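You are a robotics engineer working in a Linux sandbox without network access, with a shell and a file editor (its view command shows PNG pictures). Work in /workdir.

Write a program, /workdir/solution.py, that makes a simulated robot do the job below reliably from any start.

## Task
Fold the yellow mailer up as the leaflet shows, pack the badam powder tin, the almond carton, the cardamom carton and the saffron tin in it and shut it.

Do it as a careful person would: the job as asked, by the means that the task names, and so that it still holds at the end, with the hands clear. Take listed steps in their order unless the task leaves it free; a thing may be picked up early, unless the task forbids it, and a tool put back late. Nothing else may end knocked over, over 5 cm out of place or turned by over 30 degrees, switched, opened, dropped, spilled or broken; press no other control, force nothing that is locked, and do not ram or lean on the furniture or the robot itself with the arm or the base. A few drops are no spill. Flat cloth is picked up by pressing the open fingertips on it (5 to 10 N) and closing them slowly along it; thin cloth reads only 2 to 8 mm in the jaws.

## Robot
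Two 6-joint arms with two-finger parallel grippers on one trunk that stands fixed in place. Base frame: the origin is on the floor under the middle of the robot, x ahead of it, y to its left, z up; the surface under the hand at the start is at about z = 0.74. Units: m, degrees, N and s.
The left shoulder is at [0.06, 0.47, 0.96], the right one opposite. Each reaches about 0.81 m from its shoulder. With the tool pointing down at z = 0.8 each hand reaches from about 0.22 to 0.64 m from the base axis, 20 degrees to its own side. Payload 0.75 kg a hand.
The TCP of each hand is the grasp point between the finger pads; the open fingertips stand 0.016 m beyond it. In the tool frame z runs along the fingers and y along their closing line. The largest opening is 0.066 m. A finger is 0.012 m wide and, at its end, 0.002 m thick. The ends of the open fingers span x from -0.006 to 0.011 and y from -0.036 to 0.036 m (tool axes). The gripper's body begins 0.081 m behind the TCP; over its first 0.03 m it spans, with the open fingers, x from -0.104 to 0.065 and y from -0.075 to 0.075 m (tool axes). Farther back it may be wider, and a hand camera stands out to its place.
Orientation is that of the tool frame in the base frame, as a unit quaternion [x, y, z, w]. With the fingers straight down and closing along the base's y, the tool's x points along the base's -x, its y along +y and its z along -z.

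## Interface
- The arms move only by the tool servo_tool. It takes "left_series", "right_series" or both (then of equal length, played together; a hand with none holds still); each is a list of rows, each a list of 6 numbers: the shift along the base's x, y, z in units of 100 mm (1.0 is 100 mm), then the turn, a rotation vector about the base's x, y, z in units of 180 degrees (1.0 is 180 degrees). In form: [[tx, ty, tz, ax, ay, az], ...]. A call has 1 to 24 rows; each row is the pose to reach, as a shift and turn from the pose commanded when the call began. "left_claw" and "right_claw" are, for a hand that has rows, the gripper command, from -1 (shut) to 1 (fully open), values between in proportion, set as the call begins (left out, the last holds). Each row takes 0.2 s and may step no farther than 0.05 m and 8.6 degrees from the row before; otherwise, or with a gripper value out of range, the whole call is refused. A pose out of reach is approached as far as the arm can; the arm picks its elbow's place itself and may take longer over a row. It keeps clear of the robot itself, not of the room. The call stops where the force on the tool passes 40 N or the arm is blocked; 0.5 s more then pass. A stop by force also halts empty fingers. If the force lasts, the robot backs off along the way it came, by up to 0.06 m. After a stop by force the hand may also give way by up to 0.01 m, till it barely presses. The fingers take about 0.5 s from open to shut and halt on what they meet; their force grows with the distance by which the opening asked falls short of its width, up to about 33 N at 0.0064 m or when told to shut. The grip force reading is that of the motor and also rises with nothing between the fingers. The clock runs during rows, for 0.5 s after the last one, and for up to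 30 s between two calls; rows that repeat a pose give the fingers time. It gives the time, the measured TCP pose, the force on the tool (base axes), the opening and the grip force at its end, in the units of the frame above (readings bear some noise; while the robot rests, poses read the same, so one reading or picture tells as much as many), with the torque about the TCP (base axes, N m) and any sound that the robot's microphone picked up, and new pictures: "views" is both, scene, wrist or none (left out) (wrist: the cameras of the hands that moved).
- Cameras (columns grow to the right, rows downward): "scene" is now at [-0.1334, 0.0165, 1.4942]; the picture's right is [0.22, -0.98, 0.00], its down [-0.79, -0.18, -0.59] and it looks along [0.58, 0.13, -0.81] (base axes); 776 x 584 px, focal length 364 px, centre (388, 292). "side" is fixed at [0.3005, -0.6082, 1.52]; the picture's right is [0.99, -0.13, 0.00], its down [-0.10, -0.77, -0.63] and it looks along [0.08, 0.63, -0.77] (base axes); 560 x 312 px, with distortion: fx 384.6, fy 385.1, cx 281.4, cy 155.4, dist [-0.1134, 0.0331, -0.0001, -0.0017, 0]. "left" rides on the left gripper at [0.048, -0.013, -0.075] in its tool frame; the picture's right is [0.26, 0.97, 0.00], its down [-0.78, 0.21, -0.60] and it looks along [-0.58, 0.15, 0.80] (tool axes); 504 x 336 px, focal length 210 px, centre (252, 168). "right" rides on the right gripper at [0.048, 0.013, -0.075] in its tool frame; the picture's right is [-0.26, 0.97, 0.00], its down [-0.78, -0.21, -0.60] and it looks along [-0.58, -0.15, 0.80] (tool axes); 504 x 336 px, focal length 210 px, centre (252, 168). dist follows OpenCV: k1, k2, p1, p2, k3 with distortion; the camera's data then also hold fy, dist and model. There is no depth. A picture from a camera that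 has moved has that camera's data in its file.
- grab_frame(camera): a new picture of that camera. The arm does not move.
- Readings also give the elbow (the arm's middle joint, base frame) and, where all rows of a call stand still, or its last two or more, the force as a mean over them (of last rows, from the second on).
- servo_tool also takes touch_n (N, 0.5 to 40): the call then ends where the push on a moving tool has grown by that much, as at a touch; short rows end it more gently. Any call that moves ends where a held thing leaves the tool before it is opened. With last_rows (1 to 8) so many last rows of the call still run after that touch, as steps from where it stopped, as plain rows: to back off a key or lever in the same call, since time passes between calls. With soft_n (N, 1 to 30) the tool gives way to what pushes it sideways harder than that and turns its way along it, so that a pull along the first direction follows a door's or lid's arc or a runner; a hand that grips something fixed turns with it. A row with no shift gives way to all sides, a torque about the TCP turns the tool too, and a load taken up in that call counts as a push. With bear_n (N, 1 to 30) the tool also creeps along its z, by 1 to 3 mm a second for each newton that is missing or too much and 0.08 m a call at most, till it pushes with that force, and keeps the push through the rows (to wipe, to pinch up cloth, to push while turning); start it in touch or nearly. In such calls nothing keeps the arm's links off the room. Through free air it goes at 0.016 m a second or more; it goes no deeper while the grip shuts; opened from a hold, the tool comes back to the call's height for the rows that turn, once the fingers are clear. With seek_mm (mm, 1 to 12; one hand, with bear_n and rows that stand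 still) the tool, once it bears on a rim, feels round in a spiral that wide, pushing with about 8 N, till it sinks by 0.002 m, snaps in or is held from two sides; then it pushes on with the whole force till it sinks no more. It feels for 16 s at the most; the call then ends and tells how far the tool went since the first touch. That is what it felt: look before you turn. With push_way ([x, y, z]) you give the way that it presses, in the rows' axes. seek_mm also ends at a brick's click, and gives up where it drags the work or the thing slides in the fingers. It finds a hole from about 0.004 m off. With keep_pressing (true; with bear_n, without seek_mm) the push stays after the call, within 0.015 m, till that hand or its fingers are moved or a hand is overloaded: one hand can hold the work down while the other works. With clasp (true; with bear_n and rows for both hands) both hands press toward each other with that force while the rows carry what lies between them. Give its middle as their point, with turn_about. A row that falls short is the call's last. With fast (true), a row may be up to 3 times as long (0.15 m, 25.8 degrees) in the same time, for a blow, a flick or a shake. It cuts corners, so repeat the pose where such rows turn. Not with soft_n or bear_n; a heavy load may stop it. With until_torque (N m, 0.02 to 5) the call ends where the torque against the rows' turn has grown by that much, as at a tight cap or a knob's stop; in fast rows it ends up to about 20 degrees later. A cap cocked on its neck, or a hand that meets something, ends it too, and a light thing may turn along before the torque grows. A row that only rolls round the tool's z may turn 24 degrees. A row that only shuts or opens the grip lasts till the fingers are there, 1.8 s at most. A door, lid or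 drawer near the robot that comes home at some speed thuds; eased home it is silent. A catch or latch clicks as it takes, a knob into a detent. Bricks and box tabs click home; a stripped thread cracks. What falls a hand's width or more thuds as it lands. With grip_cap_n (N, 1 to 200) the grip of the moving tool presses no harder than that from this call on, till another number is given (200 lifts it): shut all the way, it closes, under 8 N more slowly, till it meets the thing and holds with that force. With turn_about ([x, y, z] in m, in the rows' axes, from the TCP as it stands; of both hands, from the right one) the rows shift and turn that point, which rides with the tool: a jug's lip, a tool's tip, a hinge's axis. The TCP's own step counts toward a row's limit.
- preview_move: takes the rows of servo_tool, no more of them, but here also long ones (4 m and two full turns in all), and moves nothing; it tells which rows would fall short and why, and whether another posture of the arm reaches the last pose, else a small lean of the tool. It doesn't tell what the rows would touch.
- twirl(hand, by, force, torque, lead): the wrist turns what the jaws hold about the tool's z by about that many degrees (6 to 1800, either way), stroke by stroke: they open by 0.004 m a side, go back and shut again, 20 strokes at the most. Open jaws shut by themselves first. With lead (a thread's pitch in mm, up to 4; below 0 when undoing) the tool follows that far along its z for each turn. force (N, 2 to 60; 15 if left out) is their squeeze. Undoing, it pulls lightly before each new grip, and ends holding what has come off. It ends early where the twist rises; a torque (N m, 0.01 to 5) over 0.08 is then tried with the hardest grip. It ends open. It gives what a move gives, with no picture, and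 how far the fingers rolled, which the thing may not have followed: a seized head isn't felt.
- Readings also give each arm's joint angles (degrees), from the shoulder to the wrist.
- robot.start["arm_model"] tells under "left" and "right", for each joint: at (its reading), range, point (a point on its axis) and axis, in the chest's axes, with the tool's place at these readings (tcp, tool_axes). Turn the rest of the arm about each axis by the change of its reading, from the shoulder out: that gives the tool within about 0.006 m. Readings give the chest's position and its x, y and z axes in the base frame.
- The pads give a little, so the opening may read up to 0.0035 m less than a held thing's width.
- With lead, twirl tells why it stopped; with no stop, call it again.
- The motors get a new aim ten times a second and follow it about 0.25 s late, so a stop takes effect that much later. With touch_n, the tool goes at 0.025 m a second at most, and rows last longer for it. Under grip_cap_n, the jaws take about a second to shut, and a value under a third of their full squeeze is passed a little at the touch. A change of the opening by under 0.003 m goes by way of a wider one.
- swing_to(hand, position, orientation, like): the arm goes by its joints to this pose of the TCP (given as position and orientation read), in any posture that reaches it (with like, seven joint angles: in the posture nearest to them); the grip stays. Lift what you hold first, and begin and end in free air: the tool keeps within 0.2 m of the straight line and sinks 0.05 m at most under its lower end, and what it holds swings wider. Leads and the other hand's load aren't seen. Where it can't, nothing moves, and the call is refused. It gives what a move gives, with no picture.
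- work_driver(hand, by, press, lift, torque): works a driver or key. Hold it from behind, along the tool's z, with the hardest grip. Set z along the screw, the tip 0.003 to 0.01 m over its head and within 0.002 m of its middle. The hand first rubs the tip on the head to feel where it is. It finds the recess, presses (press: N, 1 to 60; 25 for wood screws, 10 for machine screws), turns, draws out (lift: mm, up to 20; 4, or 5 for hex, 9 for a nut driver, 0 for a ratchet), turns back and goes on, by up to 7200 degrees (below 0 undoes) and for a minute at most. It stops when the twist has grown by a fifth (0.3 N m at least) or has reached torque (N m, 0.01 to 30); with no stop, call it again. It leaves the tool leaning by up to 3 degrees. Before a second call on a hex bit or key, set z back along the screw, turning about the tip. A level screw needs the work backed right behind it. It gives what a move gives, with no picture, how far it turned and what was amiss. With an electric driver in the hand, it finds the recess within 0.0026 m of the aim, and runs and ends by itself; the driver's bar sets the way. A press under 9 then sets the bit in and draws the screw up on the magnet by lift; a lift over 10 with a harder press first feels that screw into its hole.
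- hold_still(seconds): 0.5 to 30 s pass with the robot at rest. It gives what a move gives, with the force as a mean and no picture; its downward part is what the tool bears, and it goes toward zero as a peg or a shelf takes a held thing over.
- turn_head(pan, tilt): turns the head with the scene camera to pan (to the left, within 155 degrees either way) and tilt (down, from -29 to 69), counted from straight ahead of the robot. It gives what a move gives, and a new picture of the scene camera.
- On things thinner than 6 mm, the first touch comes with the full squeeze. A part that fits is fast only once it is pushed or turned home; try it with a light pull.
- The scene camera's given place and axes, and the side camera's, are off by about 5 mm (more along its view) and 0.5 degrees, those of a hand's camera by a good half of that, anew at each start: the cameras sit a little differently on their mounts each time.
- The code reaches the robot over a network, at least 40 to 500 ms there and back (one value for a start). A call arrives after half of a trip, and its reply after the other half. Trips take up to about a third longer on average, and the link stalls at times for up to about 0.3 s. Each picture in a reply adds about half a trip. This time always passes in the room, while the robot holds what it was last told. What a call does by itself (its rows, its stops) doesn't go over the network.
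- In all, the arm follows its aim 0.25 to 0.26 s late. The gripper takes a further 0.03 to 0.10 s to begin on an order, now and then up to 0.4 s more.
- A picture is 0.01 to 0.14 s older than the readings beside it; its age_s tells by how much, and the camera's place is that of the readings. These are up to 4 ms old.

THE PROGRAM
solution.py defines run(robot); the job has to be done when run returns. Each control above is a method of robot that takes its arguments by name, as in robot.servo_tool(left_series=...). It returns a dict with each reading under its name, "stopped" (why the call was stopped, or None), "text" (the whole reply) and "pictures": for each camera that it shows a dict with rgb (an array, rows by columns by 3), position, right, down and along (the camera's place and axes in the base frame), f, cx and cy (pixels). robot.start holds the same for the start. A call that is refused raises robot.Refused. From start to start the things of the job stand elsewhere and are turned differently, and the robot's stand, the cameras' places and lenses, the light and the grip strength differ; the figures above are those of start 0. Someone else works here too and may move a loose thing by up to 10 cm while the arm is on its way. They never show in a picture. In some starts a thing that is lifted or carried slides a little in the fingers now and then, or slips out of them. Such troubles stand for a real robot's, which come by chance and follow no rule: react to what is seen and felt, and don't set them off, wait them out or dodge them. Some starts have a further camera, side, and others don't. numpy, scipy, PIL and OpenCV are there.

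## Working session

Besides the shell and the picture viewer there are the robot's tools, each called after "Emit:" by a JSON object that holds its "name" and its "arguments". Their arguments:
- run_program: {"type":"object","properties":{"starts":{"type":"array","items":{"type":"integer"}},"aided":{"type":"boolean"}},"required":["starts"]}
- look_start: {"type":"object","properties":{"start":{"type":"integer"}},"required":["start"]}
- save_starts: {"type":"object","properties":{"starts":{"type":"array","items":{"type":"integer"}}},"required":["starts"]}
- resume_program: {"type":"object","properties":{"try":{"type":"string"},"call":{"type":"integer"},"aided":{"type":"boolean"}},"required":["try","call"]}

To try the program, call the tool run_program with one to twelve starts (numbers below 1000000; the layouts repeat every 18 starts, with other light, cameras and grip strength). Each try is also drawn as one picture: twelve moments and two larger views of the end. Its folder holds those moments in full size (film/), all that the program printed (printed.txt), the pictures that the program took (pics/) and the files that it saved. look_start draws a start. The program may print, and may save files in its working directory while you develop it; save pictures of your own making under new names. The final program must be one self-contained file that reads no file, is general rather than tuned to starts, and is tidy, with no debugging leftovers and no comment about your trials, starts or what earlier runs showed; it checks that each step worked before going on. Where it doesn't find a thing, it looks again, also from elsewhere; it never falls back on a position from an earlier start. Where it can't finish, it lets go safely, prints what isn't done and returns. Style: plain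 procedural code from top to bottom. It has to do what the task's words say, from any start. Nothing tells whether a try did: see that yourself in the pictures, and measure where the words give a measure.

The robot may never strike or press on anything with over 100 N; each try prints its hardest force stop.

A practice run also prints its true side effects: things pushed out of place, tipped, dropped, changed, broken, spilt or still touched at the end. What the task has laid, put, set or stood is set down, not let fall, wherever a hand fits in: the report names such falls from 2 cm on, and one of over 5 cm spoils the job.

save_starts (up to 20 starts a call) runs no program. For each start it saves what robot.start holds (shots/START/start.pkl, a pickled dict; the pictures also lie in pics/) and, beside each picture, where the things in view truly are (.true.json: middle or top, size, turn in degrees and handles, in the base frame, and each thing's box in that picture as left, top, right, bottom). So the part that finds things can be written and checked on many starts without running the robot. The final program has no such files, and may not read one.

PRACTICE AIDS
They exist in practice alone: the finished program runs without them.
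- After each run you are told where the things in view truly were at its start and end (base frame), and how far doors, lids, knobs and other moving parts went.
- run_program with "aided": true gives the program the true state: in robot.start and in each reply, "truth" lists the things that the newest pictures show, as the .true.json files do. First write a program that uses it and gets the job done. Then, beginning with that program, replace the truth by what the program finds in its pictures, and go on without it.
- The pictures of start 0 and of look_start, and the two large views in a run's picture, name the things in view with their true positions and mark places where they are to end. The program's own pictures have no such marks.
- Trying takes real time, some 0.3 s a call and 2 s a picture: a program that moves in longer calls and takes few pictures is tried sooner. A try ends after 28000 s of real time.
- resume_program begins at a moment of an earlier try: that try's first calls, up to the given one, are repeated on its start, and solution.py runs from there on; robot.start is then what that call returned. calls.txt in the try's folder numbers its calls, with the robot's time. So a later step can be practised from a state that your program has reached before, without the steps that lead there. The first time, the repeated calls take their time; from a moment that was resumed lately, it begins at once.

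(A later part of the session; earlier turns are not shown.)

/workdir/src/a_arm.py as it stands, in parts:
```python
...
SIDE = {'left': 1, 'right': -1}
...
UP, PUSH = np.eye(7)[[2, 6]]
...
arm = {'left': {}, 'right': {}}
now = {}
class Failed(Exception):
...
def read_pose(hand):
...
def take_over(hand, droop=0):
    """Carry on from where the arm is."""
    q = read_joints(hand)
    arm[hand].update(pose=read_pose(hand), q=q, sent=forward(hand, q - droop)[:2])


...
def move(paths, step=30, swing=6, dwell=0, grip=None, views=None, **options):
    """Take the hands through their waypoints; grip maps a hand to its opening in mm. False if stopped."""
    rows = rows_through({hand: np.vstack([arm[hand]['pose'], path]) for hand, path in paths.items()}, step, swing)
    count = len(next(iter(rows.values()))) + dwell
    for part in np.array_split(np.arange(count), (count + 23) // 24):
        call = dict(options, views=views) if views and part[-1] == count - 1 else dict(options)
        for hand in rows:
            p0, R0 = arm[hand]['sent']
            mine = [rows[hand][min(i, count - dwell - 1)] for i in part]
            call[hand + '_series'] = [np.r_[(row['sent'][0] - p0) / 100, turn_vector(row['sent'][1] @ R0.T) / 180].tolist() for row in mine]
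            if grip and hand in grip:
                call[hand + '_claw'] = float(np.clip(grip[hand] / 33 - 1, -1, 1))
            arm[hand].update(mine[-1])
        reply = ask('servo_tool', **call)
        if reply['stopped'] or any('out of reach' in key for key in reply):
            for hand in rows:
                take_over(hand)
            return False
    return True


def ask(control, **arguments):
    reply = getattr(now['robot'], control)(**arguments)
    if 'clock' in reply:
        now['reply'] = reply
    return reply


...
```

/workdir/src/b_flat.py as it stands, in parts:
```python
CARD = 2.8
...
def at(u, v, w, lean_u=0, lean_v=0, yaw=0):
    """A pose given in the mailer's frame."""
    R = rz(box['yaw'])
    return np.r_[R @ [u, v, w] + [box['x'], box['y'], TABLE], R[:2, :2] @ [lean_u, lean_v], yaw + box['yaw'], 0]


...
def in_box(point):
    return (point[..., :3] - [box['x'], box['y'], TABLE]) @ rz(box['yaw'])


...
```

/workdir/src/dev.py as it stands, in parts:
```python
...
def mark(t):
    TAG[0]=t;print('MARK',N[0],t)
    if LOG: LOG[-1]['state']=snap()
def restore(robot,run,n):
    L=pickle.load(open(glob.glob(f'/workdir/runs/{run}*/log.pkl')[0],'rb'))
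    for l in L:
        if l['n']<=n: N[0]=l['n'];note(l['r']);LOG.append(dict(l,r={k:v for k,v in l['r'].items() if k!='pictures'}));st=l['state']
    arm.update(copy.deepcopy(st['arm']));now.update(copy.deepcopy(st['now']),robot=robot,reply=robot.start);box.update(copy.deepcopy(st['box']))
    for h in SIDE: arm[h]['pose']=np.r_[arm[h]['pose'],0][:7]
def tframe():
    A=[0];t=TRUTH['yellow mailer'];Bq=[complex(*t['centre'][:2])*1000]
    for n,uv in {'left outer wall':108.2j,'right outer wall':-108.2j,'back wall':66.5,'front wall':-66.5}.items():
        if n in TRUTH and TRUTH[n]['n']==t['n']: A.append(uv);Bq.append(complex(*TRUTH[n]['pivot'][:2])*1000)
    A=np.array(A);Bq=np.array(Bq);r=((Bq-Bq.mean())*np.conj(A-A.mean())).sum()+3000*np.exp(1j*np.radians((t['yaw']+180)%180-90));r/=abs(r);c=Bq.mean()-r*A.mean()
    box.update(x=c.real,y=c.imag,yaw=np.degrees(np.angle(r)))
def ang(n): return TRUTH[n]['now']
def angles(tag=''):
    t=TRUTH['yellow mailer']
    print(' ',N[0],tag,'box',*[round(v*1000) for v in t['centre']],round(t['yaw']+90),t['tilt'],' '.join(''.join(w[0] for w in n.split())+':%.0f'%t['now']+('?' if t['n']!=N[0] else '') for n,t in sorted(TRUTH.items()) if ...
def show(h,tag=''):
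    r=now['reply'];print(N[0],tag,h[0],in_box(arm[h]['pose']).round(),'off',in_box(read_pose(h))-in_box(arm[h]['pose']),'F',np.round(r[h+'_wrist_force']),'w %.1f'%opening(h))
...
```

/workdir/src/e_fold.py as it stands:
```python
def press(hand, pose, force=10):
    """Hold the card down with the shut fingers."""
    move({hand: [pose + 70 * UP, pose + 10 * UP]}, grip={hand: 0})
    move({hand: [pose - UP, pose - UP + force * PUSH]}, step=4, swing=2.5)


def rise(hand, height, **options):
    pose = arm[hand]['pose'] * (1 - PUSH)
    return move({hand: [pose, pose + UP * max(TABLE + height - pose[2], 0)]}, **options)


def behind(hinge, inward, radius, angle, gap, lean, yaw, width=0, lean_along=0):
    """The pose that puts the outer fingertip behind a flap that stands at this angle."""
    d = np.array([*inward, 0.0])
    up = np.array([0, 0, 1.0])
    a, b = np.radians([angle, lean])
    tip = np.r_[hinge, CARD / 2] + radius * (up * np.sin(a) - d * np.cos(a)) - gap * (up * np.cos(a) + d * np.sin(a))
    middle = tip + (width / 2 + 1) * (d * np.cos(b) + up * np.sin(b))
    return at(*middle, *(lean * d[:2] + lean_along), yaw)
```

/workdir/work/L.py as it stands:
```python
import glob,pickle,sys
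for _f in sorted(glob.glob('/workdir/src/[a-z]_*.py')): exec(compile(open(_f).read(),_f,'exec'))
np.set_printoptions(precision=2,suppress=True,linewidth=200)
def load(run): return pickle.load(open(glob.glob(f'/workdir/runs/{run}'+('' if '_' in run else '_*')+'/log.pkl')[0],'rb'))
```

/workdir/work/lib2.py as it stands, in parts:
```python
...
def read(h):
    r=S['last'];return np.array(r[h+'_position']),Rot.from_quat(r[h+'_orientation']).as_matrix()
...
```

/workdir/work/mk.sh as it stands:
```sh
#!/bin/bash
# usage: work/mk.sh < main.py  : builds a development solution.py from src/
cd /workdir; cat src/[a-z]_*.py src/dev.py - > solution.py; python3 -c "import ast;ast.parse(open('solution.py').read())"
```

Emit:
{"name": "resume_program", "arguments": {"try": "020_start1", "call": 24, "aided": true}}

```text
start 1: the program ran to its end; ended at 95 s after 18 calls; force stops 0; side effects: gift box lid is still touched; picture: runs/021_start1/film.png
truly, at the start (base frame, m): yellow mailer middle [0.33, -0.029, 0.741], turned -90.0 degrees; badam powder tin middle [0.447, 0.238, 0.753], turned -17.0 degrees; yellow mailer inside top [0.334, -0.029, 0.743], turned -90.0 degrees; almond carton middle [0.295, 0.334, 0.75], turned -36.0 degrees; cardamom carton middle [0.445, -0.321, 0.749], turned 63.0 degrees; saffron tin middle [0.508, -0.227, 0.748], turned -90.0 degrees; yellow mailer left inner wall middle [0.331, 0.18, 0.741], turned to 0.0 degrees (shut 90.0, open 0.0); yellow mailer left wall top middle [0.331, 0.146, 0.741], turned to 0.0 degrees (shut 90.0, open 0.0); yellow mailer left outer wall middle [0.331, 0.111, 0.741], turned to 0.0 degrees (shut 90.0, open 0.0); yellow mailer left back ear middle [0.428, 0.105, 0.741], turned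 to 0.0 degrees (shut 90.0, open 0.0); yellow mailer right outer wall middle [0.33, -0.169, 0.741], turned to 0.0 degrees (shut 90.0, open 0.0); yellow mailer right wall top middle [0.33, -0.204, 0.741], turned to 0.0 degrees (shut 90.0, open 0.0); yellow mailer left front ear middle [0.234, 0.106, 0.741], turned to -0.0 degrees (shut 90.0, open 0.0); yellow mailer right front ear middle [0.233, -0.164, 0.741], turned to -0.0 degrees (shut 90.0, open 0.0); yellow mailer left lid wing middle [0.527, 0.091, 0.741], turned to 0.0 degrees (shut 90.0, open 0.0); yellow mailer right inner wall middle [0.33, -0.238, 0.741], turned to 0.0 degrees (shut 90.0, open 0.0)
truly, at the end (base frame, m): yellow mailer middle [0.335, -0.034, 0.742], turned -88.0 degrees; badam powder tin middle [0.447, 0.238, 0.753], turned -17.0 degrees; yellow mailer inside top [0.339, -0.034, 0.743], turned -88.0 degrees; almond carton middle [0.295, 0.334, 0.75], turned -36.0 degrees; cardamom carton middle [0.445, -0.321, 0.749], turned 63.0 degrees; saffron tin middle [0.508, -0.227, 0.748], turned -90.0 degrees; yellow mailer left lid wing middle [0.527, 0.092, 0.742], turned to 0.4 degrees (shut 90.0, open 0.0); yellow mailer right lid wing middle [0.534, -0.149, 0.742], turned to -0.0 degrees (shut 90.0, open 0.0); yellow mailer left back ear middle [0.428, 0.103, 0.742], turned to 0.2 degrees (shut 90.0, open 0.0); yellow mailer back wall middle [0.433, -0.032, 0.741], turned to -0.1 degrees (shut 90.0, open 0.0); yellow mailer lid middle [0.529, -0.029, 0.741], turned to 0.1 degrees (shut 90.0, open 0.0); yellow mailer right back ear middle [0.435, -0.166, 0.742], turned to 0.0 degrees (shut 90.0, open 0.0); yellow mailer left outer wall middle [0.331, 0.105, 0.742], turned to 0.0 degrees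 (shut 90.0, open 0.0); yellow mailer tuck flap middle [0.622, -0.026, 0.742], turned to 0.0 degrees (shut 90.0, open 0.0); yellow mailer left wall top middle [0.33, 0.14, 0.742], turned to -0.0 degrees (shut 90.0, open 0.0); yellow mailer left inner wall middle [0.329, 0.175, 0.742], turned to -0.0 degrees (shut 90.0, open 0.0)
truly, parts that move: yellow mailer left inner wall turns from 90 (shut) to 0 (open) degrees: 0 at the start, 0 to 0 on the way, -0 at the end; yellow mailer left wall top turns from 90 (shut) to 0 (open) degrees: 0 at the start, 0 to 0 on the way, -0 at the end; yellow mailer left outer wall turns from 90 (shut) to 0 (open) degrees: 0 at the start, 0 to 0 on the way, 0 at the end; yellow mailer left back ear turns from 90 (shut) to 0 (open) degrees: 0 at the start, 0 to 0.2 on the way, 0.2 at the end; yellow mailer right outer wall turns from 90 (shut) to 0 (open) degrees: 0 at the start, 0 to 0 on the way, -0 at the end; yellow mailer right wall top turns from 90 (shut) to 0 (open) degrees: 0 at the start, 0 to 0 on the way, -0 at the end; yellow mailer left front ear turns from 90 (shut) to 0 (open) degrees: -0 at the start, -0 to -0 on the way, 0 at the end; yellow mailer right front ear turns from 90 (shut) to 0 (open) degrees: -0 at the start, -0 to -0 on the way, -0 at the end
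26  r [ 210. -128.   20.] off [ 2.8 -0.3  0.2] F [-17.  -5.   6.] w 66.0
27 -0.0 r [ 210. -119.   20.] off [ 4.7 -3.6  0.4] F [-16.  -9.   5.] w 66.1
28 0.0 r [ 210. -112.   20.] off [ 8.4 -9.8  0.4] F [-18. -14.   6.] w 66.1
29 3.5 r [ 210. -110.   24.] off [  9.1 -10.9  -0.8] F [ 6. -5. -7.] w 66.1
30 0.8 r [ 210. -109.   30.] off [3.5 0.9 2.7] F [ 3.  1. -7.] w 66.1
31 0.8 r [ 210. -108.   40.] off [3.5 1.  2.8] F [ 0. -1. -6.] w 66.1
32 0.8 r [ 210. -106.   50.] off [2.5 0.8 1.6] F [ 1.  0. -7.] w 66.1
  32  box 332 -32 742 0 0 
35  r [ 210. -134.   26.] off [ 4.1 -1.2  1.6] F [-14.  -5.   6.] w 66.1
36 -0.0 r [ 210. -125.   26.] off [ 3.2 -3.1  1.1] F [-14.  -8.   6.] w 66.1
37 -0.0 r [ 210. -118.   26.] off [ 6.7 -9.   0.8] F [-17. -12.   6.] w 66.1
38 3.1 r [ 210. -116.   30.] off [  7.3 -10.1  -0.6] F [ 4. -5. -7.] w 66.1
39 10.0 r [ 210. -115.   36.] off [ 8.7 -9.8  0.2] F [ 6. -4. -7.] w 66.1
40 -0.0 r [ 210. -114.   46.] off [ 2.6 -0.1  0.7] F [14.  5. -8.] w 66.1
41 -0.0 r [ 210. -112.   56.] off [ 2.5 -0.3  1.6] F [10.  3. -8.] w 66.1
  41  box 335 -34 742 2 0
```

```bash
cd /workdir; work/mk.sh <<'E'
def scoop(hand, hinge, inward, length, yaw, lean,over,steps,E,gap=6):
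    def pose(radius, h): return behind(hinge, inward, radius, 0, 1.4-h, lean, yaw, 66)
    tframe();a=pose(length + gap, 0);print('--',lean,over)
    move({hand: [a+40*UP,a+8*UP]}, grip={hand: 66}, grip_cap_n=200)
    move({hand: [a-UP,pose(length-over,-1)]}, step=4);show(hand)
    for h,st in steps:
        if h is None: ask('hold_still',seconds=st);print('  wait',ang(E));continue
        move({hand: pose(length-over-h*h/100,h)},step=st);show(hand,ang(E))
    angles();rise(hand,60)
def main(robot):
    restore(robot,'020',24);E='right lid wing';W=(None,1)
    for lean,over,steps in ((30,10,[(5,4),W,W,W,W]),(30,22,[(5,4),W,W,W,W]),(30,14,[(25,15)]),(30,22,[(25,15)])):
        scoop('right',(200,-96.8),(0,1),53,0,lean,over,steps,E)
        if ang(E)>5: break
E
```

```text
(no output)
```

Emit:
{"name": "resume_program", "arguments": {"try": "020_start1", "call": 24, "aided": true}}

```text
start 1: the program ran to its end; ended at 110 s after 24 calls; force stops 0; side effects: gift box lid is still touched; picture: runs/022_start1/film.png
truly, at the start (base frame, m): yellow mailer middle [0.33, -0.029, 0.741], turned -90.0 degrees; badam powder tin middle [0.447, 0.238, 0.753], turned -17.0 degrees; yellow mailer inside top [0.334, -0.029, 0.743], turned -90.0 degrees; almond carton middle [0.295, 0.334, 0.75], turned -36.0 degrees; cardamom carton middle [0.445, -0.321, 0.749], turned 63.0 degrees; saffron tin middle [0.508, -0.227, 0.748], turned -90.0 degrees; yellow mailer left inner wall middle [0.331, 0.18, 0.741], turned to 0.0 degrees (shut 90.0, open 0.0); yellow mailer left wall top middle [0.331, 0.146, 0.741], turned to 0.0 degrees (shut 90.0, open 0.0); yellow mailer left outer wall middle [0.331, 0.111, 0.741], turned to 0.0 degrees (shut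 90.0, open 0.0); yellow mailer left back ear middle [0.428, 0.105, 0.741], turned to 0.0 degrees (shut 90.0, open 0.0); yellow mailer right outer wall middle [0.33, -0.169, 0.741], turned to 0.0 degrees (shut 90.0, open 0.0); yellow mailer right wall top middle [0.33, -0.204, 0.741], turned to 0.0 degrees (shut 90.0, open 0.0); yellow mailer left front ear middle [0.234, 0.106, 0.741], turned to -0.0 degrees (shut 90.0, open 0.0); yellow mailer right front ear middle [0.233, -0.164, 0.741], turned to -0.0 degrees (shut 90.0, open 0.0); yellow mailer left lid wing middle [0.527, 0.091, 0.741], turned to 0.0 degrees (shut 90.0, open 0.0); yellow mailer right inner wall middle [0.33, -0.238, 0.741], turned to 0.0 degrees (shut 90.0, open 0.0)
truly, at the end (base frame, m): yellow mailer middle [0.341, -0.041, 0.742], turned -85.0 degrees; badam powder tin middle [0.447, 0.238, 0.753], turned -17.0 degrees; yellow mailer inside top [0.345, -0.04, 0.743], turned -85.0 degrees; almond carton middle [0.295, 0.334, 0.75], turned -36.0 degrees; cardamom carton middle [0.445, -0.321, 0.749], turned 63.0 degrees; saffron tin middle [0.508, -0.227, 0.748], turned -90.0 degrees; yellow mailer left lid wing middle [0.526, 0.096, 0.742], turned to 0.5 degrees (shut 90.0, open 0.0); yellow mailer right lid wing middle [0.546, -0.144, 0.742], turned to 0.0 degrees (shut 90.0, open 0.0); yellow mailer left back ear middle [0.426, 0.102, 0.742], turned to 0.2 degrees (shut 90.0, open 0.0); yellow mailer back wall middle [0.439, -0.033, 0.741], turned to -0.1 degrees (shut 90.0, open 0.0); yellow mailer lid middle [0.534, -0.024, 0.741], turned to 0.1 degrees (shut 90.0, open 0.0); yellow mailer right back ear middle [0.448, -0.167, 0.742], turned to 0.0 degrees (shut 90.0, open 0.0);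 yellow mailer tuck flap middle [0.627, -0.017, 0.742], turned to 0.0 degrees (shut 90.0, open 0.0); yellow mailer left outer wall middle [0.329, 0.099, 0.742], turned to 0.0 degrees (shut 90.0, open 0.0); yellow mailer left wall top middle [0.326, 0.134, 0.742], turned to -0.0 degrees (shut 90.0, open 0.0); yellow mailer left inner wall middle [0.323, 0.168, 0.742], turned to -0.0 degrees (shut 90.0, open 0.0)
truly, parts that move: yellow mailer left inner wall turns from 90 (shut) to 0 (open) degrees: 0 at the start, 0 to 0 on the way, -0 at the end; yellow mailer left wall top turns from 90 (shut) to 0 (open) degrees: 0 at the start, 0 to 0 on the way, -0 at the end; yellow mailer left outer wall turns from 90 (shut) to 0 (open) degrees: 0 at the start, 0 to 0 on the way, 0 at the end; yellow mailer left back ear turns from 90 (shut) to 0 (open) degrees: 0 at the start, 0 to 0.2 on the way, 0.2 at the end; yellow mailer right outer wall turns from 90 (shut) to 0 (open) degrees: 0 at the start, 0 to 0 on the way, -0 at the end; yellow mailer right wall top turns from 90 (shut) to 0 (open) degrees: 0 at the start, 0 to 0 on the way, -0 at the end; yellow mailer left front ear turns from 90 (shut) to 0 (open) degrees: -0 at the start, -0 to -0 on the way, -0 at the end; yellow mailer right front ear turns from 90 (shut) to 0 (open) degrees: -0 at the start, -0 to -0 on the way, -0 at the end
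-- 30 10
26  r [ 200. -110.   16.] off [  6.  -10.6   0.9] F [-16. -13.   6.] w 66.1
27 3.1 r [ 200. -110.   22.] off [  6.6 -10.2  -2.3] F [-4. -7. -7.] w 66.1
  wait 3.9
  wait 4.6
  wait 3.4
  wait 4.1
  31  box 332 -31 742 0 0 rlw:4
-- 30 22
34  r [200. -98.  16.] off [ 14.3 -20.    1.1] F [-17. -20.   7.] w 66.1
35 1.8 r [200. -98.  22.] off [ 13.3 -20.1  -3.6] F [  2. -11.  -8.] w 66.1
  wait 2.6
  wait 3.4
  wait 4.2
  wait 4.9
  39  box 336 -35 742 2 0 rlw:5
-- 30 14
42  r [ 200. -106.   16.] off [  8.8 -12.6   1.2] F [-21. -18.   6.] w 66.1
43 -0.0 r [ 200. -100.   42.] off [2.6 1.3 1.6] F [-4. -1. -7.] w 66.1
  43  box 338 -38 742 3 0 
-- 30 22
46  r [200. -98.  16.] off [ 12.5 -20.1   0.9] F [-19. -20.   6.] w 66.1
47 0.0 r [200. -92.  42.] off [2.3 1.7 1.9] F [-4. -1. -6.] w 66.1
  47  box 341 -41 742 5 0
```

```bash
cd /workdir; work/mk.sh <<'E'
def scoop(hand, hinge, inward, length, yaw, lean,over,E,gap=6):
    def pose(radius, h): return behind(hinge, inward, radius, 0, 1.4-h, lean, yaw, 66)
    tframe();a=pose(length + gap, 0);print('--',lean,over,end=': ')
    move({hand: [a+30*UP,a+8*UP]}, grip={hand: 66}, grip_cap_n=200)
    move({hand: [a-UP,pose(length-over,-1)]}, step=4)
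    for h in (None,3,6,9,11,13):
        if h: move({hand: pose(length-over-h*h/100,h)},step=2)
        tframe();d=in_box(read_pose(hand))-in_box(pose(0,1.4));t=np.radians(ang(E));r,z=-d[1],d[2]
        print('%.0f(%.1f,%.1f)'%(ang(E),53.2-r*np.cos(t)-z*np.sin(t),z*np.cos(t)-r*np.sin(t)),end=' ')
        if ang(E)>10.5: break
    move({hand: pose(length+6,h)});print(ang(E))
def main(robot):
    restore(robot,'020',24);E='right lid wing'
    for lean in (6,14,28,45):
      for over in (3,6,11):
        scoop('right',(200,-96.8),(0,1),53,0,lean,over,E)
E
```

```text
(no output)
```

Emit:
{"name": "resume_program", "arguments": {"try": "020_start1", "call": 24, "aided": true}}

```text
start 1: the program ran to its end; ended at 181 s after 94 calls; force stops 0; side effects: gift box lid is still touched; picture: runs/023_start1/film.png
truly, at the start (base frame, m): yellow mailer middle [0.33, -0.029, 0.741], turned -90.0 degrees; badam powder tin middle [0.447, 0.238, 0.753], turned -17.0 degrees; yellow mailer inside top [0.334, -0.029, 0.743], turned -90.0 degrees; almond carton middle [0.295, 0.334, 0.75], turned -36.0 degrees; cardamom carton middle [0.445, -0.321, 0.749], turned 63.0 degrees; saffron tin middle [0.508, -0.227, 0.748], turned -90.0 degrees; yellow mailer left inner wall middle [0.331, 0.18, 0.741], turned to 0.0 degrees (shut 90.0, open 0.0); yellow mailer left wall top middle [0.331, 0.146, 0.741], turned to 0.0 degrees (shut 90.0, open 0.0); yellow mailer left outer wall middle [0.331, 0.111, 0.741], turned to 0.0 degrees (shut 90.0, open 0.0); yellow mailer left back ear middle [0.428, 0.105, 0.741], turned to 0.0 degrees (shut 90.0, open 0.0); yellow mailer right outer wall middle [0.33, -0.169, 0.741], turned to 0.0 degrees (shut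 90.0, open 0.0); yellow mailer right wall top middle [0.33, -0.204, 0.741], turned to 0.0 degrees (shut 90.0, open 0.0); yellow mailer left front ear middle [0.234, 0.106, 0.741], turned to -0.0 degrees (shut 90.0, open 0.0); yellow mailer right front ear middle [0.233, -0.164, 0.741], turned to -0.0 degrees (shut 90.0, open 0.0); yellow mailer left lid wing middle [0.527, 0.091, 0.741], turned to 0.0 degrees (shut 90.0, open 0.0); yellow mailer right inner wall middle [0.33, -0.238, 0.741], turned to 0.0 degrees (shut 90.0, open 0.0)
truly, at the end (base frame, m): yellow mailer middle [0.349, -0.05, 0.742], turned -81.0 degrees; badam powder tin middle [0.447, 0.238, 0.753], turned -17.0 degrees; yellow mailer inside top [0.353, -0.049, 0.743], turned -81.0 degrees; almond carton middle [0.295, 0.334, 0.75], turned -36.0 degrees; cardamom carton middle [0.445, -0.321, 0.749], turned 63.0 degrees; saffron tin middle [0.508, -0.227, 0.748], turned -90.0 degrees; yellow mailer right lid wing middle [0.562, -0.138, 0.742], turned to 0.0 degrees (shut 90.0, open 0.0); yellow mailer left lid wing middle [0.524, 0.1, 0.742], turned to 0.5 degrees (shut 90.0, open 0.0); yellow mailer left back ear middle [0.424, 0.098, 0.742], turned to 0.3 degrees (shut 90.0, open 0.0); yellow mailer back wall middle [0.446, -0.035, 0.741], turned to -0.1 degrees (shut 90.0, open 0.0); yellow mailer lid middle [0.541, -0.019, 0.741], turned to 0.1 degrees (shut 90.0, open 0.0); yellow mailer right back ear middle [0.466, -0.168, 0.742], turned to 0.0 degrees (shut 90.0, open 0.0); yellow mailer left outer wall middle [0.327, 0.088, 0.742], turned to 0.0 degrees (shut 90.0, open 0.0); yellow mailer tuck flap middle [0.633, -0.005, 0.742], turned to 0.0 degrees (shut 90.0, open 0.0); yellow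 mailer left wall top middle [0.322, 0.123, 0.742], turned to -0.0 degrees (shut 90.0, open 0.0); yellow mailer left inner wall middle [0.316, 0.157, 0.742], turned to -0.0 degrees (shut 90.0, open 0.0)
truly, parts that move: yellow mailer left inner wall turns from 90 (shut) to 0 (open) degrees: 0 at the start, 0 to 0 on the way, -0 at the end; yellow mailer left wall top turns from 90 (shut) to 0 (open) degrees: 0 at the start, 0 to 0 on the way, -0 at the end; yellow mailer left outer wall turns from 90 (shut) to 0 (open) degrees: 0 at the start, 0 to 0 on the way, 0 at the end; yellow mailer left back ear turns from 90 (shut) to 0 (open) degrees: 0 at the start, 0 to 0.3 on the way, 0.3 at the end; yellow mailer right outer wall turns from 90 (shut) to 0 (open) degrees: 0 at the start, 0 to 0 on the way, -0 at the end; yellow mailer right wall top turns from 90 (shut) to 0 (open) degrees: 0 at the start, 0 to 0 on the way, -0 at the end; yellow mailer left front ear turns from 90 (shut) to 0 (open) degrees: -0 at the start, -0 to -0 on the way, -0 at the end; yellow mailer right front ear turns from 90 (shut) to 0 (open) degrees: -0 at the start, -0 to -0 on the way, -0 at the end
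-- 6 3: -0(-1.0,-2.0) 4(-0.3,-2.0) 6(-0.4,-1.8) 10(-0.0,-1.9) 10(0.1,-1.9) -0(6.0,13.7) -0.0
-- 6 6: -0(-0.4,-1.8) 1(-0.2,-2.1) 5(-0.6,-2.2) 6(-0.4,-2.3) 0(6.0,9.9) 0(8.4,12.3) 0.3
-- 6 11: -0(-0.5,-2.2) 2(-0.6,-2.3) 4(-1.0,-2.5) 8(0.2,-2.2) 10(0.0,-2.3) 12(-0.7,-2.4) -0.0
-- 14 3: 0(-1.1,-1.6) 2(-0.8,-1.9) 1(3.7,6.7) 1(4.8,9.5) 1(5.0,11.2) 1(6.3,12.4) 1.1
-- 14 6: 1(0.2,-2.5) 5(-0.5,-2.9) 7(0.0,-2.6) 11(-1.1,-3.0) -0.0
-- 14 11: -0(-0.7,-1.7) 0(-0.5,-1.9) 6(-1.4,-2.1) 8(-0.3,-1.9) 10(-0.7,-1.8) -0(13.5,13.6) -0.0
-- 28 3: -0(-1.1,-1.1) 0(2.0,2.0) 0(4.1,8.1) 0(5.0,9.4) 0(5.7,11.2) 0(5.9,15.0) 0.1
-- 28 6: 0(-0.9,-1.2) 0(1.6,1.7) 0(8.2,8.0) 0(8.5,9.5) 0(8.4,11.0) 0(9.2,15.9) 0.2
-- 28 11: 0(-0.9,-1.3) 3(-0.5,-1.7) 1(10.7,4.7) 1(13.8,12.3) 1(14.0,12.7) 1(14.4,16.2) 1.0
-- 45 3: 1(-0.8,-1.4) 3(-1.0,-1.7) 5(-0.8,-0.8) 0(0.5,6.9) 0(4.3,13.7) 0(4.6,14.6) 0.4
-- 45 6: 0(-1.4,-1.0) 1(-1.3,-1.3) 5(-1.3,-1.4) 7(-0.9,-1.5) 10(0.0,-1.2) -0(8.0,13.5) -0.0
-- 45 11: 0(-0.2,-0.7) 2(-0.3,-0.6) 8(-0.9,-0.1) 7(0.4,-0.2) 7(0.4,-0.2) 7(0.5,-0.5) 0.0
```

```bash
cd /workdir
work/mk.sh <<'E'
def scoop(hand, hinge, inward, length, yaw, lean,over,E,hs,gap=6):
    def pose(radius, h): return behind(hinge, inward, radius, 0, 1.4-h, lean, yaw, 66)
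    tframe();a=pose(length + gap, 0);print('--',lean,over,end=': ')
    move({hand: [a+30*UP,a+8*UP]}, grip={hand: 66}, grip_cap_n=200)
    move({hand: [a-UP,pose(length-over,-1)]}, step=4)
    for h in hs:
        move({hand: pose(length-over-h*h/length/2,h)},step=2)
        print('%.0f/%.0f'%(sum(np.radians(ang(n))*l for n,l in E),(read_pose(hand)-a)[2]),end=' ')
    move({hand: pose(length+6,h)});angles()
def main(robot):
    restore(robot,'020',16)
    E=(('right outer wall',130),('right wall top',67),('right inner wall',60))
    for lean in (8,16,35):
      for over in (5,10):
        scoop('right',(0,-108.2),(0,1),130,0,lean,over,E,(4,8,12,16))
    rise('right',70);rise('left',60);press('left',at(50,-20,2.8,-10,-35,0),8);mark('front')
    for lean in (8,16,25):
      for over in (5,10):
        scoop('right',(-66.5,-35),(1,0),62.5,90,lean,over,[('front wall',62.5)],(3,6,9))
E
```

```text
(no output)
```

Emit:
{"name": "resume_program", "arguments": {"try": "020_start1", "call": 16, "aided": true}}

```text
start 1: the program ran to its end; ended at 154 s after 82 calls; force stops 1, the hardest at 42 N; side effects: none; picture: runs/024_start1/film.png
truly, at the start (base frame, m): yellow mailer middle [0.33, -0.029, 0.741], turned -90.0 degrees; badam powder tin middle [0.447, 0.238, 0.753], turned -17.0 degrees; yellow mailer inside top [0.334, -0.029, 0.743], turned -90.0 degrees; almond carton middle [0.295, 0.334, 0.75], turned -36.0 degrees; cardamom carton middle [0.445, -0.321, 0.749], turned 63.0 degrees; saffron tin middle [0.508, -0.227, 0.748], turned -90.0 degrees; yellow mailer left inner wall middle [0.331, 0.18, 0.741], turned to 0.0 degrees (shut 90.0, open 0.0); yellow mailer left wall top middle [0.331, 0.146, 0.741], turned to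 0.0 degrees (shut 90.0, open 0.0); yellow mailer left outer wall middle [0.331, 0.111, 0.741], turned to 0.0 degrees (shut 90.0, open 0.0); yellow mailer left back ear middle [0.428, 0.105, 0.741], turned to 0.0 degrees (shut 90.0, open 0.0); yellow mailer right outer wall middle [0.33, -0.169, 0.741], turned to 0.0 degrees (shut 90.0, open 0.0); yellow mailer right wall top middle [0.33, -0.204, 0.741], turned to 0.0 degrees (shut 90.0, open 0.0); yellow mailer left front ear middle [0.234, 0.106, 0.741], turned to -0.0 degrees (shut 90.0, open 0.0); yellow mailer right front ear middle [0.233, -0.164, 0.741], turned to -0.0 degrees (shut 90.0, open 0.0); yellow mailer left lid wing middle [0.527, 0.091, 0.741], turned to 0.0 degrees (shut 90.0, open 0.0); yellow mailer right inner wall middle [0.33, -0.238, 0.741], turned to 0.0 degrees (shut 90.0, open 0.0)
truly, at the end (base frame, m): yellow mailer middle [0.331, -0.027, 0.742], turned -90.0 degrees; badam powder tin middle [0.447, 0.238, 0.753], turned -17.0 degrees; yellow mailer inside top [0.335, -0.027, 0.743], turned -90.0 degrees; almond carton middle [0.295, 0.334, 0.75], turned -36.0 degrees; cardamom carton middle [0.445, -0.321, 0.749], turned 63.0 degrees; saffron tin middle [0.508, -0.227, 0.748], turned -90.0 degrees; yellow mailer back wall middle [0.429, -0.027, 0.742], turned to -0.0 degrees (shut 90.0, open 0.0); yellow mailer front wall middle [0.233, -0.027, 0.742], turned to 0.0 degrees (shut 90.0, open 0.0); yellow mailer right back ear middle [0.427, -0.162, 0.742], turned to 0.0 degrees (shut 90.0, open 0.0); yellow mailer lid middle [0.525, -0.027, 0.742], turned to 0.0 degrees (shut 90.0, open 0.0); yellow mailer right outer wall middle [0.331, -0.167, 0.742], turned to -0.0 degrees (shut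 90.0, open 0.0); yellow mailer right front ear middle [0.234, -0.161, 0.742], turned to 0.0 degrees (shut 90.0, open 0.0); yellow mailer left back ear middle [0.428, 0.108, 0.742], turned to 0.0 degrees (shut 90.0, open 0.0); yellow mailer left front ear middle [0.235, 0.108, 0.742], turned to 0.0 degrees (shut 90.0, open 0.0); yellow mailer left outer wall middle [0.331, 0.113, 0.742], turned to 0.0 degrees (shut 90.0, open 0.0); yellow mailer right wall top middle [0.33, -0.202, 0.741], turned to 0.0 degrees (shut 90.0, open 0.0)
truly, parts that move: yellow mailer left inner wall turns from 90 (shut) to 0 (open) degrees: 0 at the start, 0 to 0 on the way, -0 at the end; yellow mailer left wall top turns from 90 (shut) to 0 (open) degrees: 0 at the start, 0 to 0 on the way, -0 at the end; yellow mailer left outer wall turns from 90 (shut) to 0 (open) degrees: 0 at the start, 0 to 0 on the way, 0 at the end; yellow mailer left back ear turns from 90 (shut) to 0 (open) degrees: 0 at the start, 0 to 0 on the way, 0 at the end; yellow mailer right outer wall turns from 90 (shut) to 0 (open) degrees: 0 at the start, 0 to 2.5 on the way, -0 at the end; yellow mailer right wall top turns from 90 (shut) to 0 (open) degrees: 0 at the start, 0 to 6.5 on the way, 0 at the end; yellow mailer left front ear turns from 90 (shut) to 0 (open) degrees: -0 at the start, -0 to -0 on the way, 0 at the end; yellow mailer right front ear turns from 90 (shut) to 0 (open) degrees: -0 at the start, -0 to -0 on the way, 0 at the end
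m and 1.0 degrees)
83 right hand out of reach, approached as far as the arm can row 4 (row 4: the arm would meet the robot's body; short by 0.004 m and 0.0 degrees)
0/31 84 right hand out of reach, approached as far as the arm can row 3 (row 3: the arm would meet the robot's body; short by 0.003 m and 1.0 degrees)
0/31 85 right hand out of reach, approached as far as the arm can row 4 (row 4: the arm would meet the robot's body; short by 0.004 m and 1.0 degrees)
0/32 86 right hand out of reach, approached as far as the arm can row 1 (row 1: the arm would meet the robot's body; short by 0.014 m and 2.0 degrees)
  86  box 331 -27 742 0 0 
-- 25 5: 87 right hand out of reach, approached as far as the arm can row 1 (row 1: the arm would meet the robot's body; short by 0.023 m and 6.0 degrees)
88 right hand out of reach, approached as far as the arm can row 1 (row 1: the arm would meet the robot's body; short by 0.003 m and 1.0 degrees)
89 right hand out of reach, approached as far as the arm can row 4 (row 4: the arm would meet the robot's body; short by 0.004 m and 2.0 degrees)
0/28 90 right hand out of reach, approached as far as the arm can row 3 (row 3: the arm would meet the robot's body; short by 0.004 m and 1.0 degrees)
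0/29 91 right hand out of reach, approached as far as the arm can row 4 (row 4: the arm would meet the robot's body; short by 0.004 m and 2.0 degrees)
0/29 92 right hand out of reach, approached as far as the arm can row 1 (row 1: the arm would meet the robot's body; short by 0.014 m and 5.0 degrees)
  92  box 331 -27 742 0 0 
-- 25 10: 93 right hand out of reach, approached as far as the arm can row 1 (row 1: the arm would meet the robot's body; short by 0.023 m and 5.0 degrees)
94 right hand out of reach, approached as far as the arm can row 1 (row 1: the arm would meet the robot's body; short by 0.003 m and 1.0 degrees)
95 right hand out of reach, approached as far as the arm can row 3 (row 3: the arm would meet the robot's body; short by 0.005 m and 1.0 degrees)
0/31 96 right hand out of reach, approached as far as the arm can row 4 (row 4: the arm would meet the robot's body; short by 0.004 m and 1.0 degrees)
0/34 97 right hand out of reach, approached as far as the arm can row 4 (row 4: the arm would meet the robot's body; short by 0.005 m and 1.0 degrees)
0/36 98 right hand out of reach, approached as far as the arm can row 1 (row 1: the arm would meet the robot's body; short by 0.019 m and 4.0 degrees)
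  98  box 331 -27 742 0 0
```

```bash
cd /workdir; sed 's/hand out of reach, approached as far as the arm can row . (row .: the arm//' runs/024_start1/printed.txt | head -16 | cut -c1-150; cd work; python3 - <<'E'
from L import *
for l in load('024'):
    if l['n'] in range(62,70) or l['n'] in(77,78,90,91):
        now['reply']=l['r'];arm.update(l['state']['arm']);print(l['n'],read_pose('right').round(),read_pose('left').round()[:3],l['r']['right_wrist_force'])
E
```

```text
-- 8 5: 1/0 5/4 9/8 12/12   23  box 330 -29 741 0 0 
-- 8 10: 2/-1 6/3 10/7 14/11   30  box 330 -28 741 0 0 
-- 16 5: 3/1 7/4 11/9 16/13   37  box 330 -28 741 0 0 
-- 16 10: 2/-0 4/2 8/6 13/11   44  box 331 -28 741 0 0 
-- 35 5: 46 STOP stopped in row 6 (right hand): the force on the tool passed its limit at 42 N (the reading
2/10 2/14 2/18 2/21   51  box 331 -28 741 0 0 
-- 35 10: 0/11 0/14 0/19 0/22   58  box 331 -27 742 0 0 
MARK 62 front
-- 8 5: 63 right hand out of reach, approached as far as the arm can row 17 (row 17: the arm would meet the robot's body; short by 0.008 m and 4.0 deg
64 right  would meet the robot's body; short by 0.004 m and 0.0 degrees)
65 right hand out of reach, approached as far as the arm can row 15 (row 15: the arm would meet the robot's body; short by 0.005 m and 0.0 degrees)
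0/24 66 right  would meet the robot's body; short by 0.004 m and 1.0 degrees)
0/20 67 right  would meet the robot's body; short by 0.005 m and 1.0 degrees)
0/18 68 right  would meet the robot's body; short by 0.017 m and 1.0 degrees)
  68  box 331 -27 742 0 0 
-- 8 10: 69 right  would meet the robot's body; short by 0.031 m and 1.0 degrees)
62 [ 336. -244.  817.    1.   35.   -0.    0.] [388. -56. 754.] [0.5, 0.7, -6.1]
63 [240. -67. 782.   8.   2.  87.   0.] [388. -55. 752.] [-2.7, -14.3, 2.3]
64 [241. -59. 782.   9.   3.  88.   0.] [388. -55. 752.] [-1.2, -14.5, 2.8]
65 [244. -50. 768.   9.   3.  89.   0.] [388. -54. 751.] [-0.3, -7.4, 6.5]
66 [245. -50. 765.   9.   3.  90.   0.] [388. -54. 750.] [0.2, -9.0, 5.7]
67 [245. -53. 763.   9.   2.  90.   0.] [388. -54. 750.] [2.0, 0.4, 4.4]
68 [245. -53. 763.   9.   2.  90.   0.] [388. -54. 750.] [2.6, -0.4, 4.5]
69 [245. -53. 763.   9.   2.  90.   0.] [388. -54. 750.] [2.0, -4.1, 2.5]
77 [249. -55. 766.  13.   2.  90.   0.] [387. -53. 748.] [11.1, 10.4, -6.8]
78 [248. -47. 779.  14.   4.  90.   0.] [387. -53. 748.] [10.3, 10.3, -1.8]
90 [250. -43. 783.  17.   5.  91.   0.] [387. -53. 746.] [10.7, 2.0, -6.4]
91 [250. -43. 784.  17.   5.  91.   0.] [387. -53. 746.] [10.4, -0.4, -5.8]
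```

```bash
cd /workdir
python3 - <<'E'
s=open('src/a_arm.py').read()
s=s.replace("""            for hand in rows:
                take_over(hand)
            return False
    return True
""","""            for hand in SIDE if reply['stopped'] else rows:
                take_over(hand)
            raise Failed(reply['stopped'] or 'a pose was out of reach')
""").replace(" False if stopped.","")
open('src/a_arm.py','w').write(s)
E
cat >> src/e_fold.py <<'E'
def catch_edge(hand, hinge, inward, length, yaw):
    """Set the outer fingertip on the table beside a flap and slide it against the flap's edge."""
    def pose(radius, height):
        return behind(hinge, inward, radius, 0, CARD / 2 - height, 10, yaw, 66)

    move({hand: [pose(length + 7, 45), pose(length + 7, 8)]}, grip={hand: 66})
    move({hand: [pose(length + 7, -1), pose(length - 7, -1)]}, step=4)


E
work/mk.sh <<'E'
def main(robot):
    restore(robot,'020',16);tframe();R='right';w=lambda t:ask('hold_still',seconds=t)
    H=(0,-175),(0,1);catch_edge(R,*H,63.3,0)
    P=lambda r,a,g=1.4,l=10:behind(*H,r,a,g,l,0,66)
    for a in (10,20,35,50): move({R:P(56,a)},step=3);angles(a)
    move({R:[P(52,25),P(70,20)]});angles('rel');mark('side scooped')
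    for a in (25,60,90,110,130,150,165,175): move({R:P(48,a,2 if a<100 else 5,20)},grip={R:66});angles(a)
    w(10);angles('dwell');move({R:[P(48,a,3,20) for a in (150,120,90)]+[P(48,60)]});angles('rel');w(10);angles('later')
    rise(R,90)
    H=(205,-96.8),(0,1);move({R:P(60,0)+80*UP});catch_edge(R,*H,53.2,0);angles()
    for a in (10,20,35,50): move({R:P(46,a)},step=3);angles(a)
    move({R:[P(44,25),P(62,20)]});angles('rel');mark('wing scooped')
E
```

```text
(no output)
```

Emit:
{"name": "resume_program", "arguments": {"try": "020_start1", "call": 16, "aided": true}}

```text
start 1: the program ran to its end; ended at 101 s after 27 calls; force stops 0; side effects: gift box is still touched; picture: runs/025_start1/film.png
truly, at the start (base frame, m): yellow mailer middle [0.33, -0.029, 0.741], turned -90.0 degrees; badam powder tin middle [0.447, 0.238, 0.753], turned -17.0 degrees; yellow mailer inside top [0.334, -0.029, 0.743], turned -90.0 degrees; almond carton middle [0.295, 0.334, 0.75], turned -36.0 degrees; cardamom carton middle [0.445, -0.321, 0.749], turned 63.0 degrees; saffron tin middle [0.508, -0.227, 0.748], turned -90.0 degrees; yellow mailer left inner wall middle [0.331, 0.18, 0.741], turned to 0.0 degrees (shut 90.0, open 0.0); yellow mailer left wall top middle [0.331, 0.146, 0.741], turned to 0.0 degrees (shut 90.0, open 0.0); yellow mailer left outer wall middle [0.331, 0.111, 0.741], turned to 0.0 degrees (shut 90.0, open 0.0); yellow mailer left back ear middle [0.428, 0.105, 0.741], turned to 0.0 degrees (shut 90.0, open 0.0); yellow mailer right outer wall middle [0.33, -0.169, 0.741], turned to 0.0 degrees (shut 90.0, open 0.0); yellow mailer right wall top middle [0.33, -0.204, 0.741], turned to 0.0 degrees (shut 90.0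, open 0.0); yellow mailer left front ear middle [0.234, 0.106, 0.741], turned to -0.0 degrees (shut 90.0, open 0.0); yellow mailer right front ear middle [0.233, -0.164, 0.741], turned to -0.0 degrees (shut 90.0, open 0.0); yellow mailer left lid wing middle [0.527, 0.091, 0.741], turned to 0.0 degrees (shut 90.0, open 0.0); yellow mailer right inner wall middle [0.33, -0.238, 0.741], turned to 0.0 degrees (shut 90.0, open 0.0)
truly, at the end (base frame, m): yellow mailer middle [0.332, -0.028, 0.741], turned -89.0 degrees; badam powder tin middle [0.447, 0.238, 0.753], turned -17.0 degrees; yellow mailer inside top [0.336, -0.028, 0.743], turned -89.0 degrees; almond carton middle [0.295, 0.334, 0.75], turned -36.0 degrees; cardamom carton middle [0.445, -0.321, 0.749], turned 63.0 degrees; saffron tin middle [0.508, -0.227, 0.748], turned -90.0 degrees; yellow mailer right lid wing middle [0.529, -0.147, 0.742], turned to 0.5 degrees (shut 90.0, open 0.0); yellow mailer left outer wall middle [0.33, 0.112, 0.742], turned to 0.1 degrees (shut 90.0, open 0.0); yellow mailer back wall middle [0.43, -0.027, 0.741], turned to 0.0 degrees (shut 90.0, open 0.0); yellow mailer left wall top middle [0.33, 0.147, 0.742], turned to -0.0 degrees (shut 90.0, open 0.0); yellow mailer front wall middle [0.234, -0.029, 0.742], turned to 0.2 degrees (shut 90.0, open 0.0); yellow mailer right back ear middle [0.43, -0.162, 0.742], turned to 0.0 degrees (shut 90.0, open 0.0); yellow mailer left back ear middle [0.427, 0.108, 0.742], turned to 0.0 degrees (shut 90.0, open 0.0); yellow mailer left front ear middle [0.234, 0.106, 0.742], turned to 0.0 degrees (shut 90.0, open 0.0); yellow mailer lid middle [0.526, -0.026, 0.742], turned to -0.0 degrees (shut 90.0, open 0.0); yellow mailer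 left inner wall middle [0.33, 0.181, 0.742], turned to -0.0 degrees (shut 90.0, open 0.0)
truly, parts that move: yellow mailer left inner wall turns from 90 (shut) to 0 (open) degrees: 0 at the start, 0 to 0 on the way, -0 at the end; yellow mailer left wall top turns from 90 (shut) to 0 (open) degrees: 0 at the start, 0 to 0 on the way, -0 at the end; yellow mailer left outer wall turns from 90 (shut) to 0 (open) degrees: 0 at the start, 0 to 0.2 on the way, 0.1 at the end; yellow mailer left back ear turns from 90 (shut) to 0 (open) degrees: 0 at the start, 0 to 0 on the way, 0 at the end; yellow mailer right outer wall turns from 90 (shut) to 0 (open) degrees: 0 at the start, -0.1 to 2.4 on the way, 0 at the end; yellow mailer right wall top turns from 90 (shut) to 0 (open) degrees: 0 at the start, 0 to 13.5 on the way, 0.7 at the end; yellow mailer left front ear turns from 90 (shut) to 0 (open) degrees: -0 at the start, -0 to -0 on the way, 0 at the end; yellow mailer right front ear turns from 90 (shut) to 0 (open) degrees: -0 at the start, -0 to -0 on the way, -0 at the end
  19 10 box 330 -29 741 0 0 row:2
  20 20 box 330 -29 741 0 0 riw:7 rwt:7
  21 35 box 330 -29 741 0 0 riw:14 rwt:14
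  22 50 box 330 -29 741 0 0 riw:32 rwt:12
  23 rel box 331 -28 741 0 0 riw:12
MARK 23 side scooped
  24 25 box 331 -28 741 0 0 riw:12
  25 60 box 331 -28 741 0 0 riw:12
  26 90 box 331 -28 741 0 0 riw:12
  27 110 box 331 -28 741 0 0 riw:12
  28 130 box 331 -28 741 0 0 riw:12
  29 150 box 331 -28 741 0 0 riw:12
  30 165 box 331 -28 741 0 0 riw:12
  31 175 box 331 -28 741 0 0 riw:12
  32 dwell box 331 -28 741 0 0 riw:12
  33 rel box 331 -28 741 0 0 riw:12
  34 later box 331 -28 741 0 0 riw:12
  38  box 331 -28 741 0 0 riw:12?
  39 10 box 332 -28 741 0 0 riw:12? rlw:5
  40 20 box 332 -28 741 1 0 riw:12?
  41 35 box 332 -28 741 1 0 riw:12?
  42 50 box 332 -28 741 1 0 riw:12?
  43 rel box 332 -28 741 1 0 riw:12?
MARK 43 wing scooped
```

```bash
cd /workdir; work/mk.sh <<'E'
def main(robot):
    restore(robot,'025',22);tframe();R='right';w=lambda t:ask('hold_still',seconds=t)
    H=(0,-175),(0,1)
    P=lambda r,a,g=1.4,l=10:behind(*H,r,a,g,l,0,66)
    move({R:P(50,60)},step=3);angles(60);show(R)
    for a in (70,90,110,130,150,165,175): move({R:P(46,a,2 if a<100 else 5,20)},step=10);angles(a)
    show(R);w(10);angles('dwell');move({R:[P(46,a,3,20) for a in (150,120,90,60)]});angles('rel');w(10);angles('later')
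    rise(R,100);ask('grab_frame',camera='side');mark('rolled')
    for E,H,Ln in (('right lid wing',((195,-96.8),(0,1)),53.2),('right back ear',((85,-104.8),(0,1)),61.4)):
      for ov,st in ((7,3),(4,2),(10,6)):
        tframe();catch_edge(R,*H,Ln,0);out=[]
        for a in (12,24,40,55):
            move({R:P(Ln-ov,a)},step=st);out.append((ang(E),ang('back wall'),ang('lid')))
            if a>20 and ang(E)<3: break
        print(E,ov,st,out);a=ang(E);move({R:[P(Ln+10,35)]});rise(R,70);angles()
        if a>15: break
    mark('end')
E
```

```text
(no output)
```

Emit:
{"name": "resume_program", "arguments": {"try": "025_start1", "call": 22, "aided": true}}

```text
start 1: the program ran to its end; ended at 60 s after 1 calls; force stops 1, the hardest at 40 N; side effects: gift box is still touched; gift box right inner is still touched; picture: runs/026_start1/film.png
truly, at the start (base frame, m): yellow mailer middle [0.33, -0.029, 0.741], turned -90.0 degrees; badam powder tin middle [0.447, 0.238, 0.753], turned -17.0 degrees; yellow mailer inside top [0.334, -0.029, 0.743], turned -90.0 degrees; almond carton middle [0.295, 0.334, 0.75], turned -36.0 degrees; cardamom carton middle [0.445, -0.321, 0.749], turned 63.0 degrees; saffron tin middle [0.508, -0.227, 0.748], turned -90.0 degrees; yellow mailer left inner wall middle [0.331, 0.18, 0.741], turned to 0.0 degrees (shut 90.0, open 0.0); yellow mailer left wall top middle [0.331, 0.146, 0.741], turned to 0.0 degrees (shut 90.0, open 0.0); yellow mailer left outer wall middle [0.331, 0.111, 0.741], turned to 0.0 degrees (shut 90.0, open 0.0); yellow mailer left back ear middle [0.428, 0.105, 0.741], turned to 0.0 degrees (shut 90.0, open 0.0); yellow mailer right outer wall middle [0.33, -0.169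, 0.741], turned to 0.0 degrees (shut 90.0, open 0.0); yellow mailer right wall top middle [0.33, -0.204, 0.741], turned to 0.0 degrees (shut 90.0, open 0.0); yellow mailer left front ear middle [0.234, 0.106, 0.741], turned to -0.0 degrees (shut 90.0, open 0.0); yellow mailer right front ear middle [0.233, -0.164, 0.741], turned to -0.0 degrees (shut 90.0, open 0.0); yellow mailer left lid wing middle [0.527, 0.091, 0.741], turned to 0.0 degrees (shut 90.0, open 0.0); yellow mailer right inner wall middle [0.33, -0.238, 0.741], turned to 0.0 degrees (shut 90.0, open 0.0)
truly, at the end (base frame, m): yellow mailer middle [0.331, -0.027, 0.741], turned -90.0 degrees; badam powder tin middle [0.447, 0.238, 0.753], turned -17.0 degrees; yellow mailer inside top [0.335, -0.027, 0.743], turned -90.0 degrees; almond carton middle [0.295, 0.334, 0.75], turned -36.0 degrees; cardamom carton middle [0.445, -0.321, 0.749], turned 63.0 degrees; saffron tin middle [0.508, -0.227, 0.748], turned -90.0 degrees; yellow mailer right inner wall middle [0.332, -0.226, 0.765], turned to 42.6 degrees (shut 90.0, open 0.0); yellow mailer right wall top middle [0.331, -0.202, 0.742], turned to 5.8 degrees (shut 90.0, open 0.0); yellow mailer right outer wall middle [0.331, -0.167, 0.741], turned to -0.0 degrees (shut 90.0, open 0.0); yellow mailer left outer wall middle [0.331, 0.113, 0.742], turned to 0.0 degrees (shut 90.0, open 0.0); yellow mailer back wall middle [0.429, -0.027, 0.741], turned to 0.0 degrees (shut 90.0, open 0.0); yellow mailer left wall top middle [0.331, 0.147, 0.742], turned to -0.0 degrees (shut 90.0, open 0.0); yellow mailer front wall middle [0.233, -0.028, 0.742], turned to 0.1 degrees (shut 90.0, open 0.0); yellow mailer left back ear middle [0.428, 0.108, 0.742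], turned to 0.0 degrees (shut 90.0, open 0.0); yellow mailer right back ear middle [0.428, -0.162, 0.742], turned to 0.0 degrees (shut 90.0, open 0.0); yellow mailer left front ear middle [0.234, 0.107, 0.742], turned to 0.0 degrees (shut 90.0, open 0.0)
truly, parts that move: yellow mailer left inner wall turns from 90 (shut) to 0 (open) degrees: 0 at the start, 0 to 0 on the way, 0 at the end; yellow mailer left wall top turns from 90 (shut) to 0 (open) degrees: 0 at the start, 0 to 0 on the way, -0 at the end; yellow mailer left outer wall turns from 90 (shut) to 0 (open) degrees: 0 at the start, 0 to 0 on the way, 0 at the end; yellow mailer left back ear turns from 90 (shut) to 0 (open) degrees: 0 at the start, 0 to 0 on the way, 0 at the end; yellow mailer right outer wall turns from 90 (shut) to 0 (open) degrees: 0 at the start, -0.1 to 2.4 on the way, -0 at the end; yellow mailer right wall top turns from 90 (shut) to 0 (open) degrees: 0 at the start, 0 to 13.5 on the way, 5.8 at the end; yellow mailer left front ear turns from 90 (shut) to 0 (open) degrees: -0 at the start, -0 to -0 on the way, 0 at the end; yellow mailer right front ear turns from 90 (shut) to 0 (open) degrees: -0 at the start, -0 to -0 on the way, -0 at the end
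23 STOP stopped in row 4 (right hand): the force on the tool passed its limit at 40 N (the reading
ERR stopped in row 4 (right hand): the force on the tool passed its limit at 40 N (the readings are from after the stop); the commanded pose is now the measured one
```

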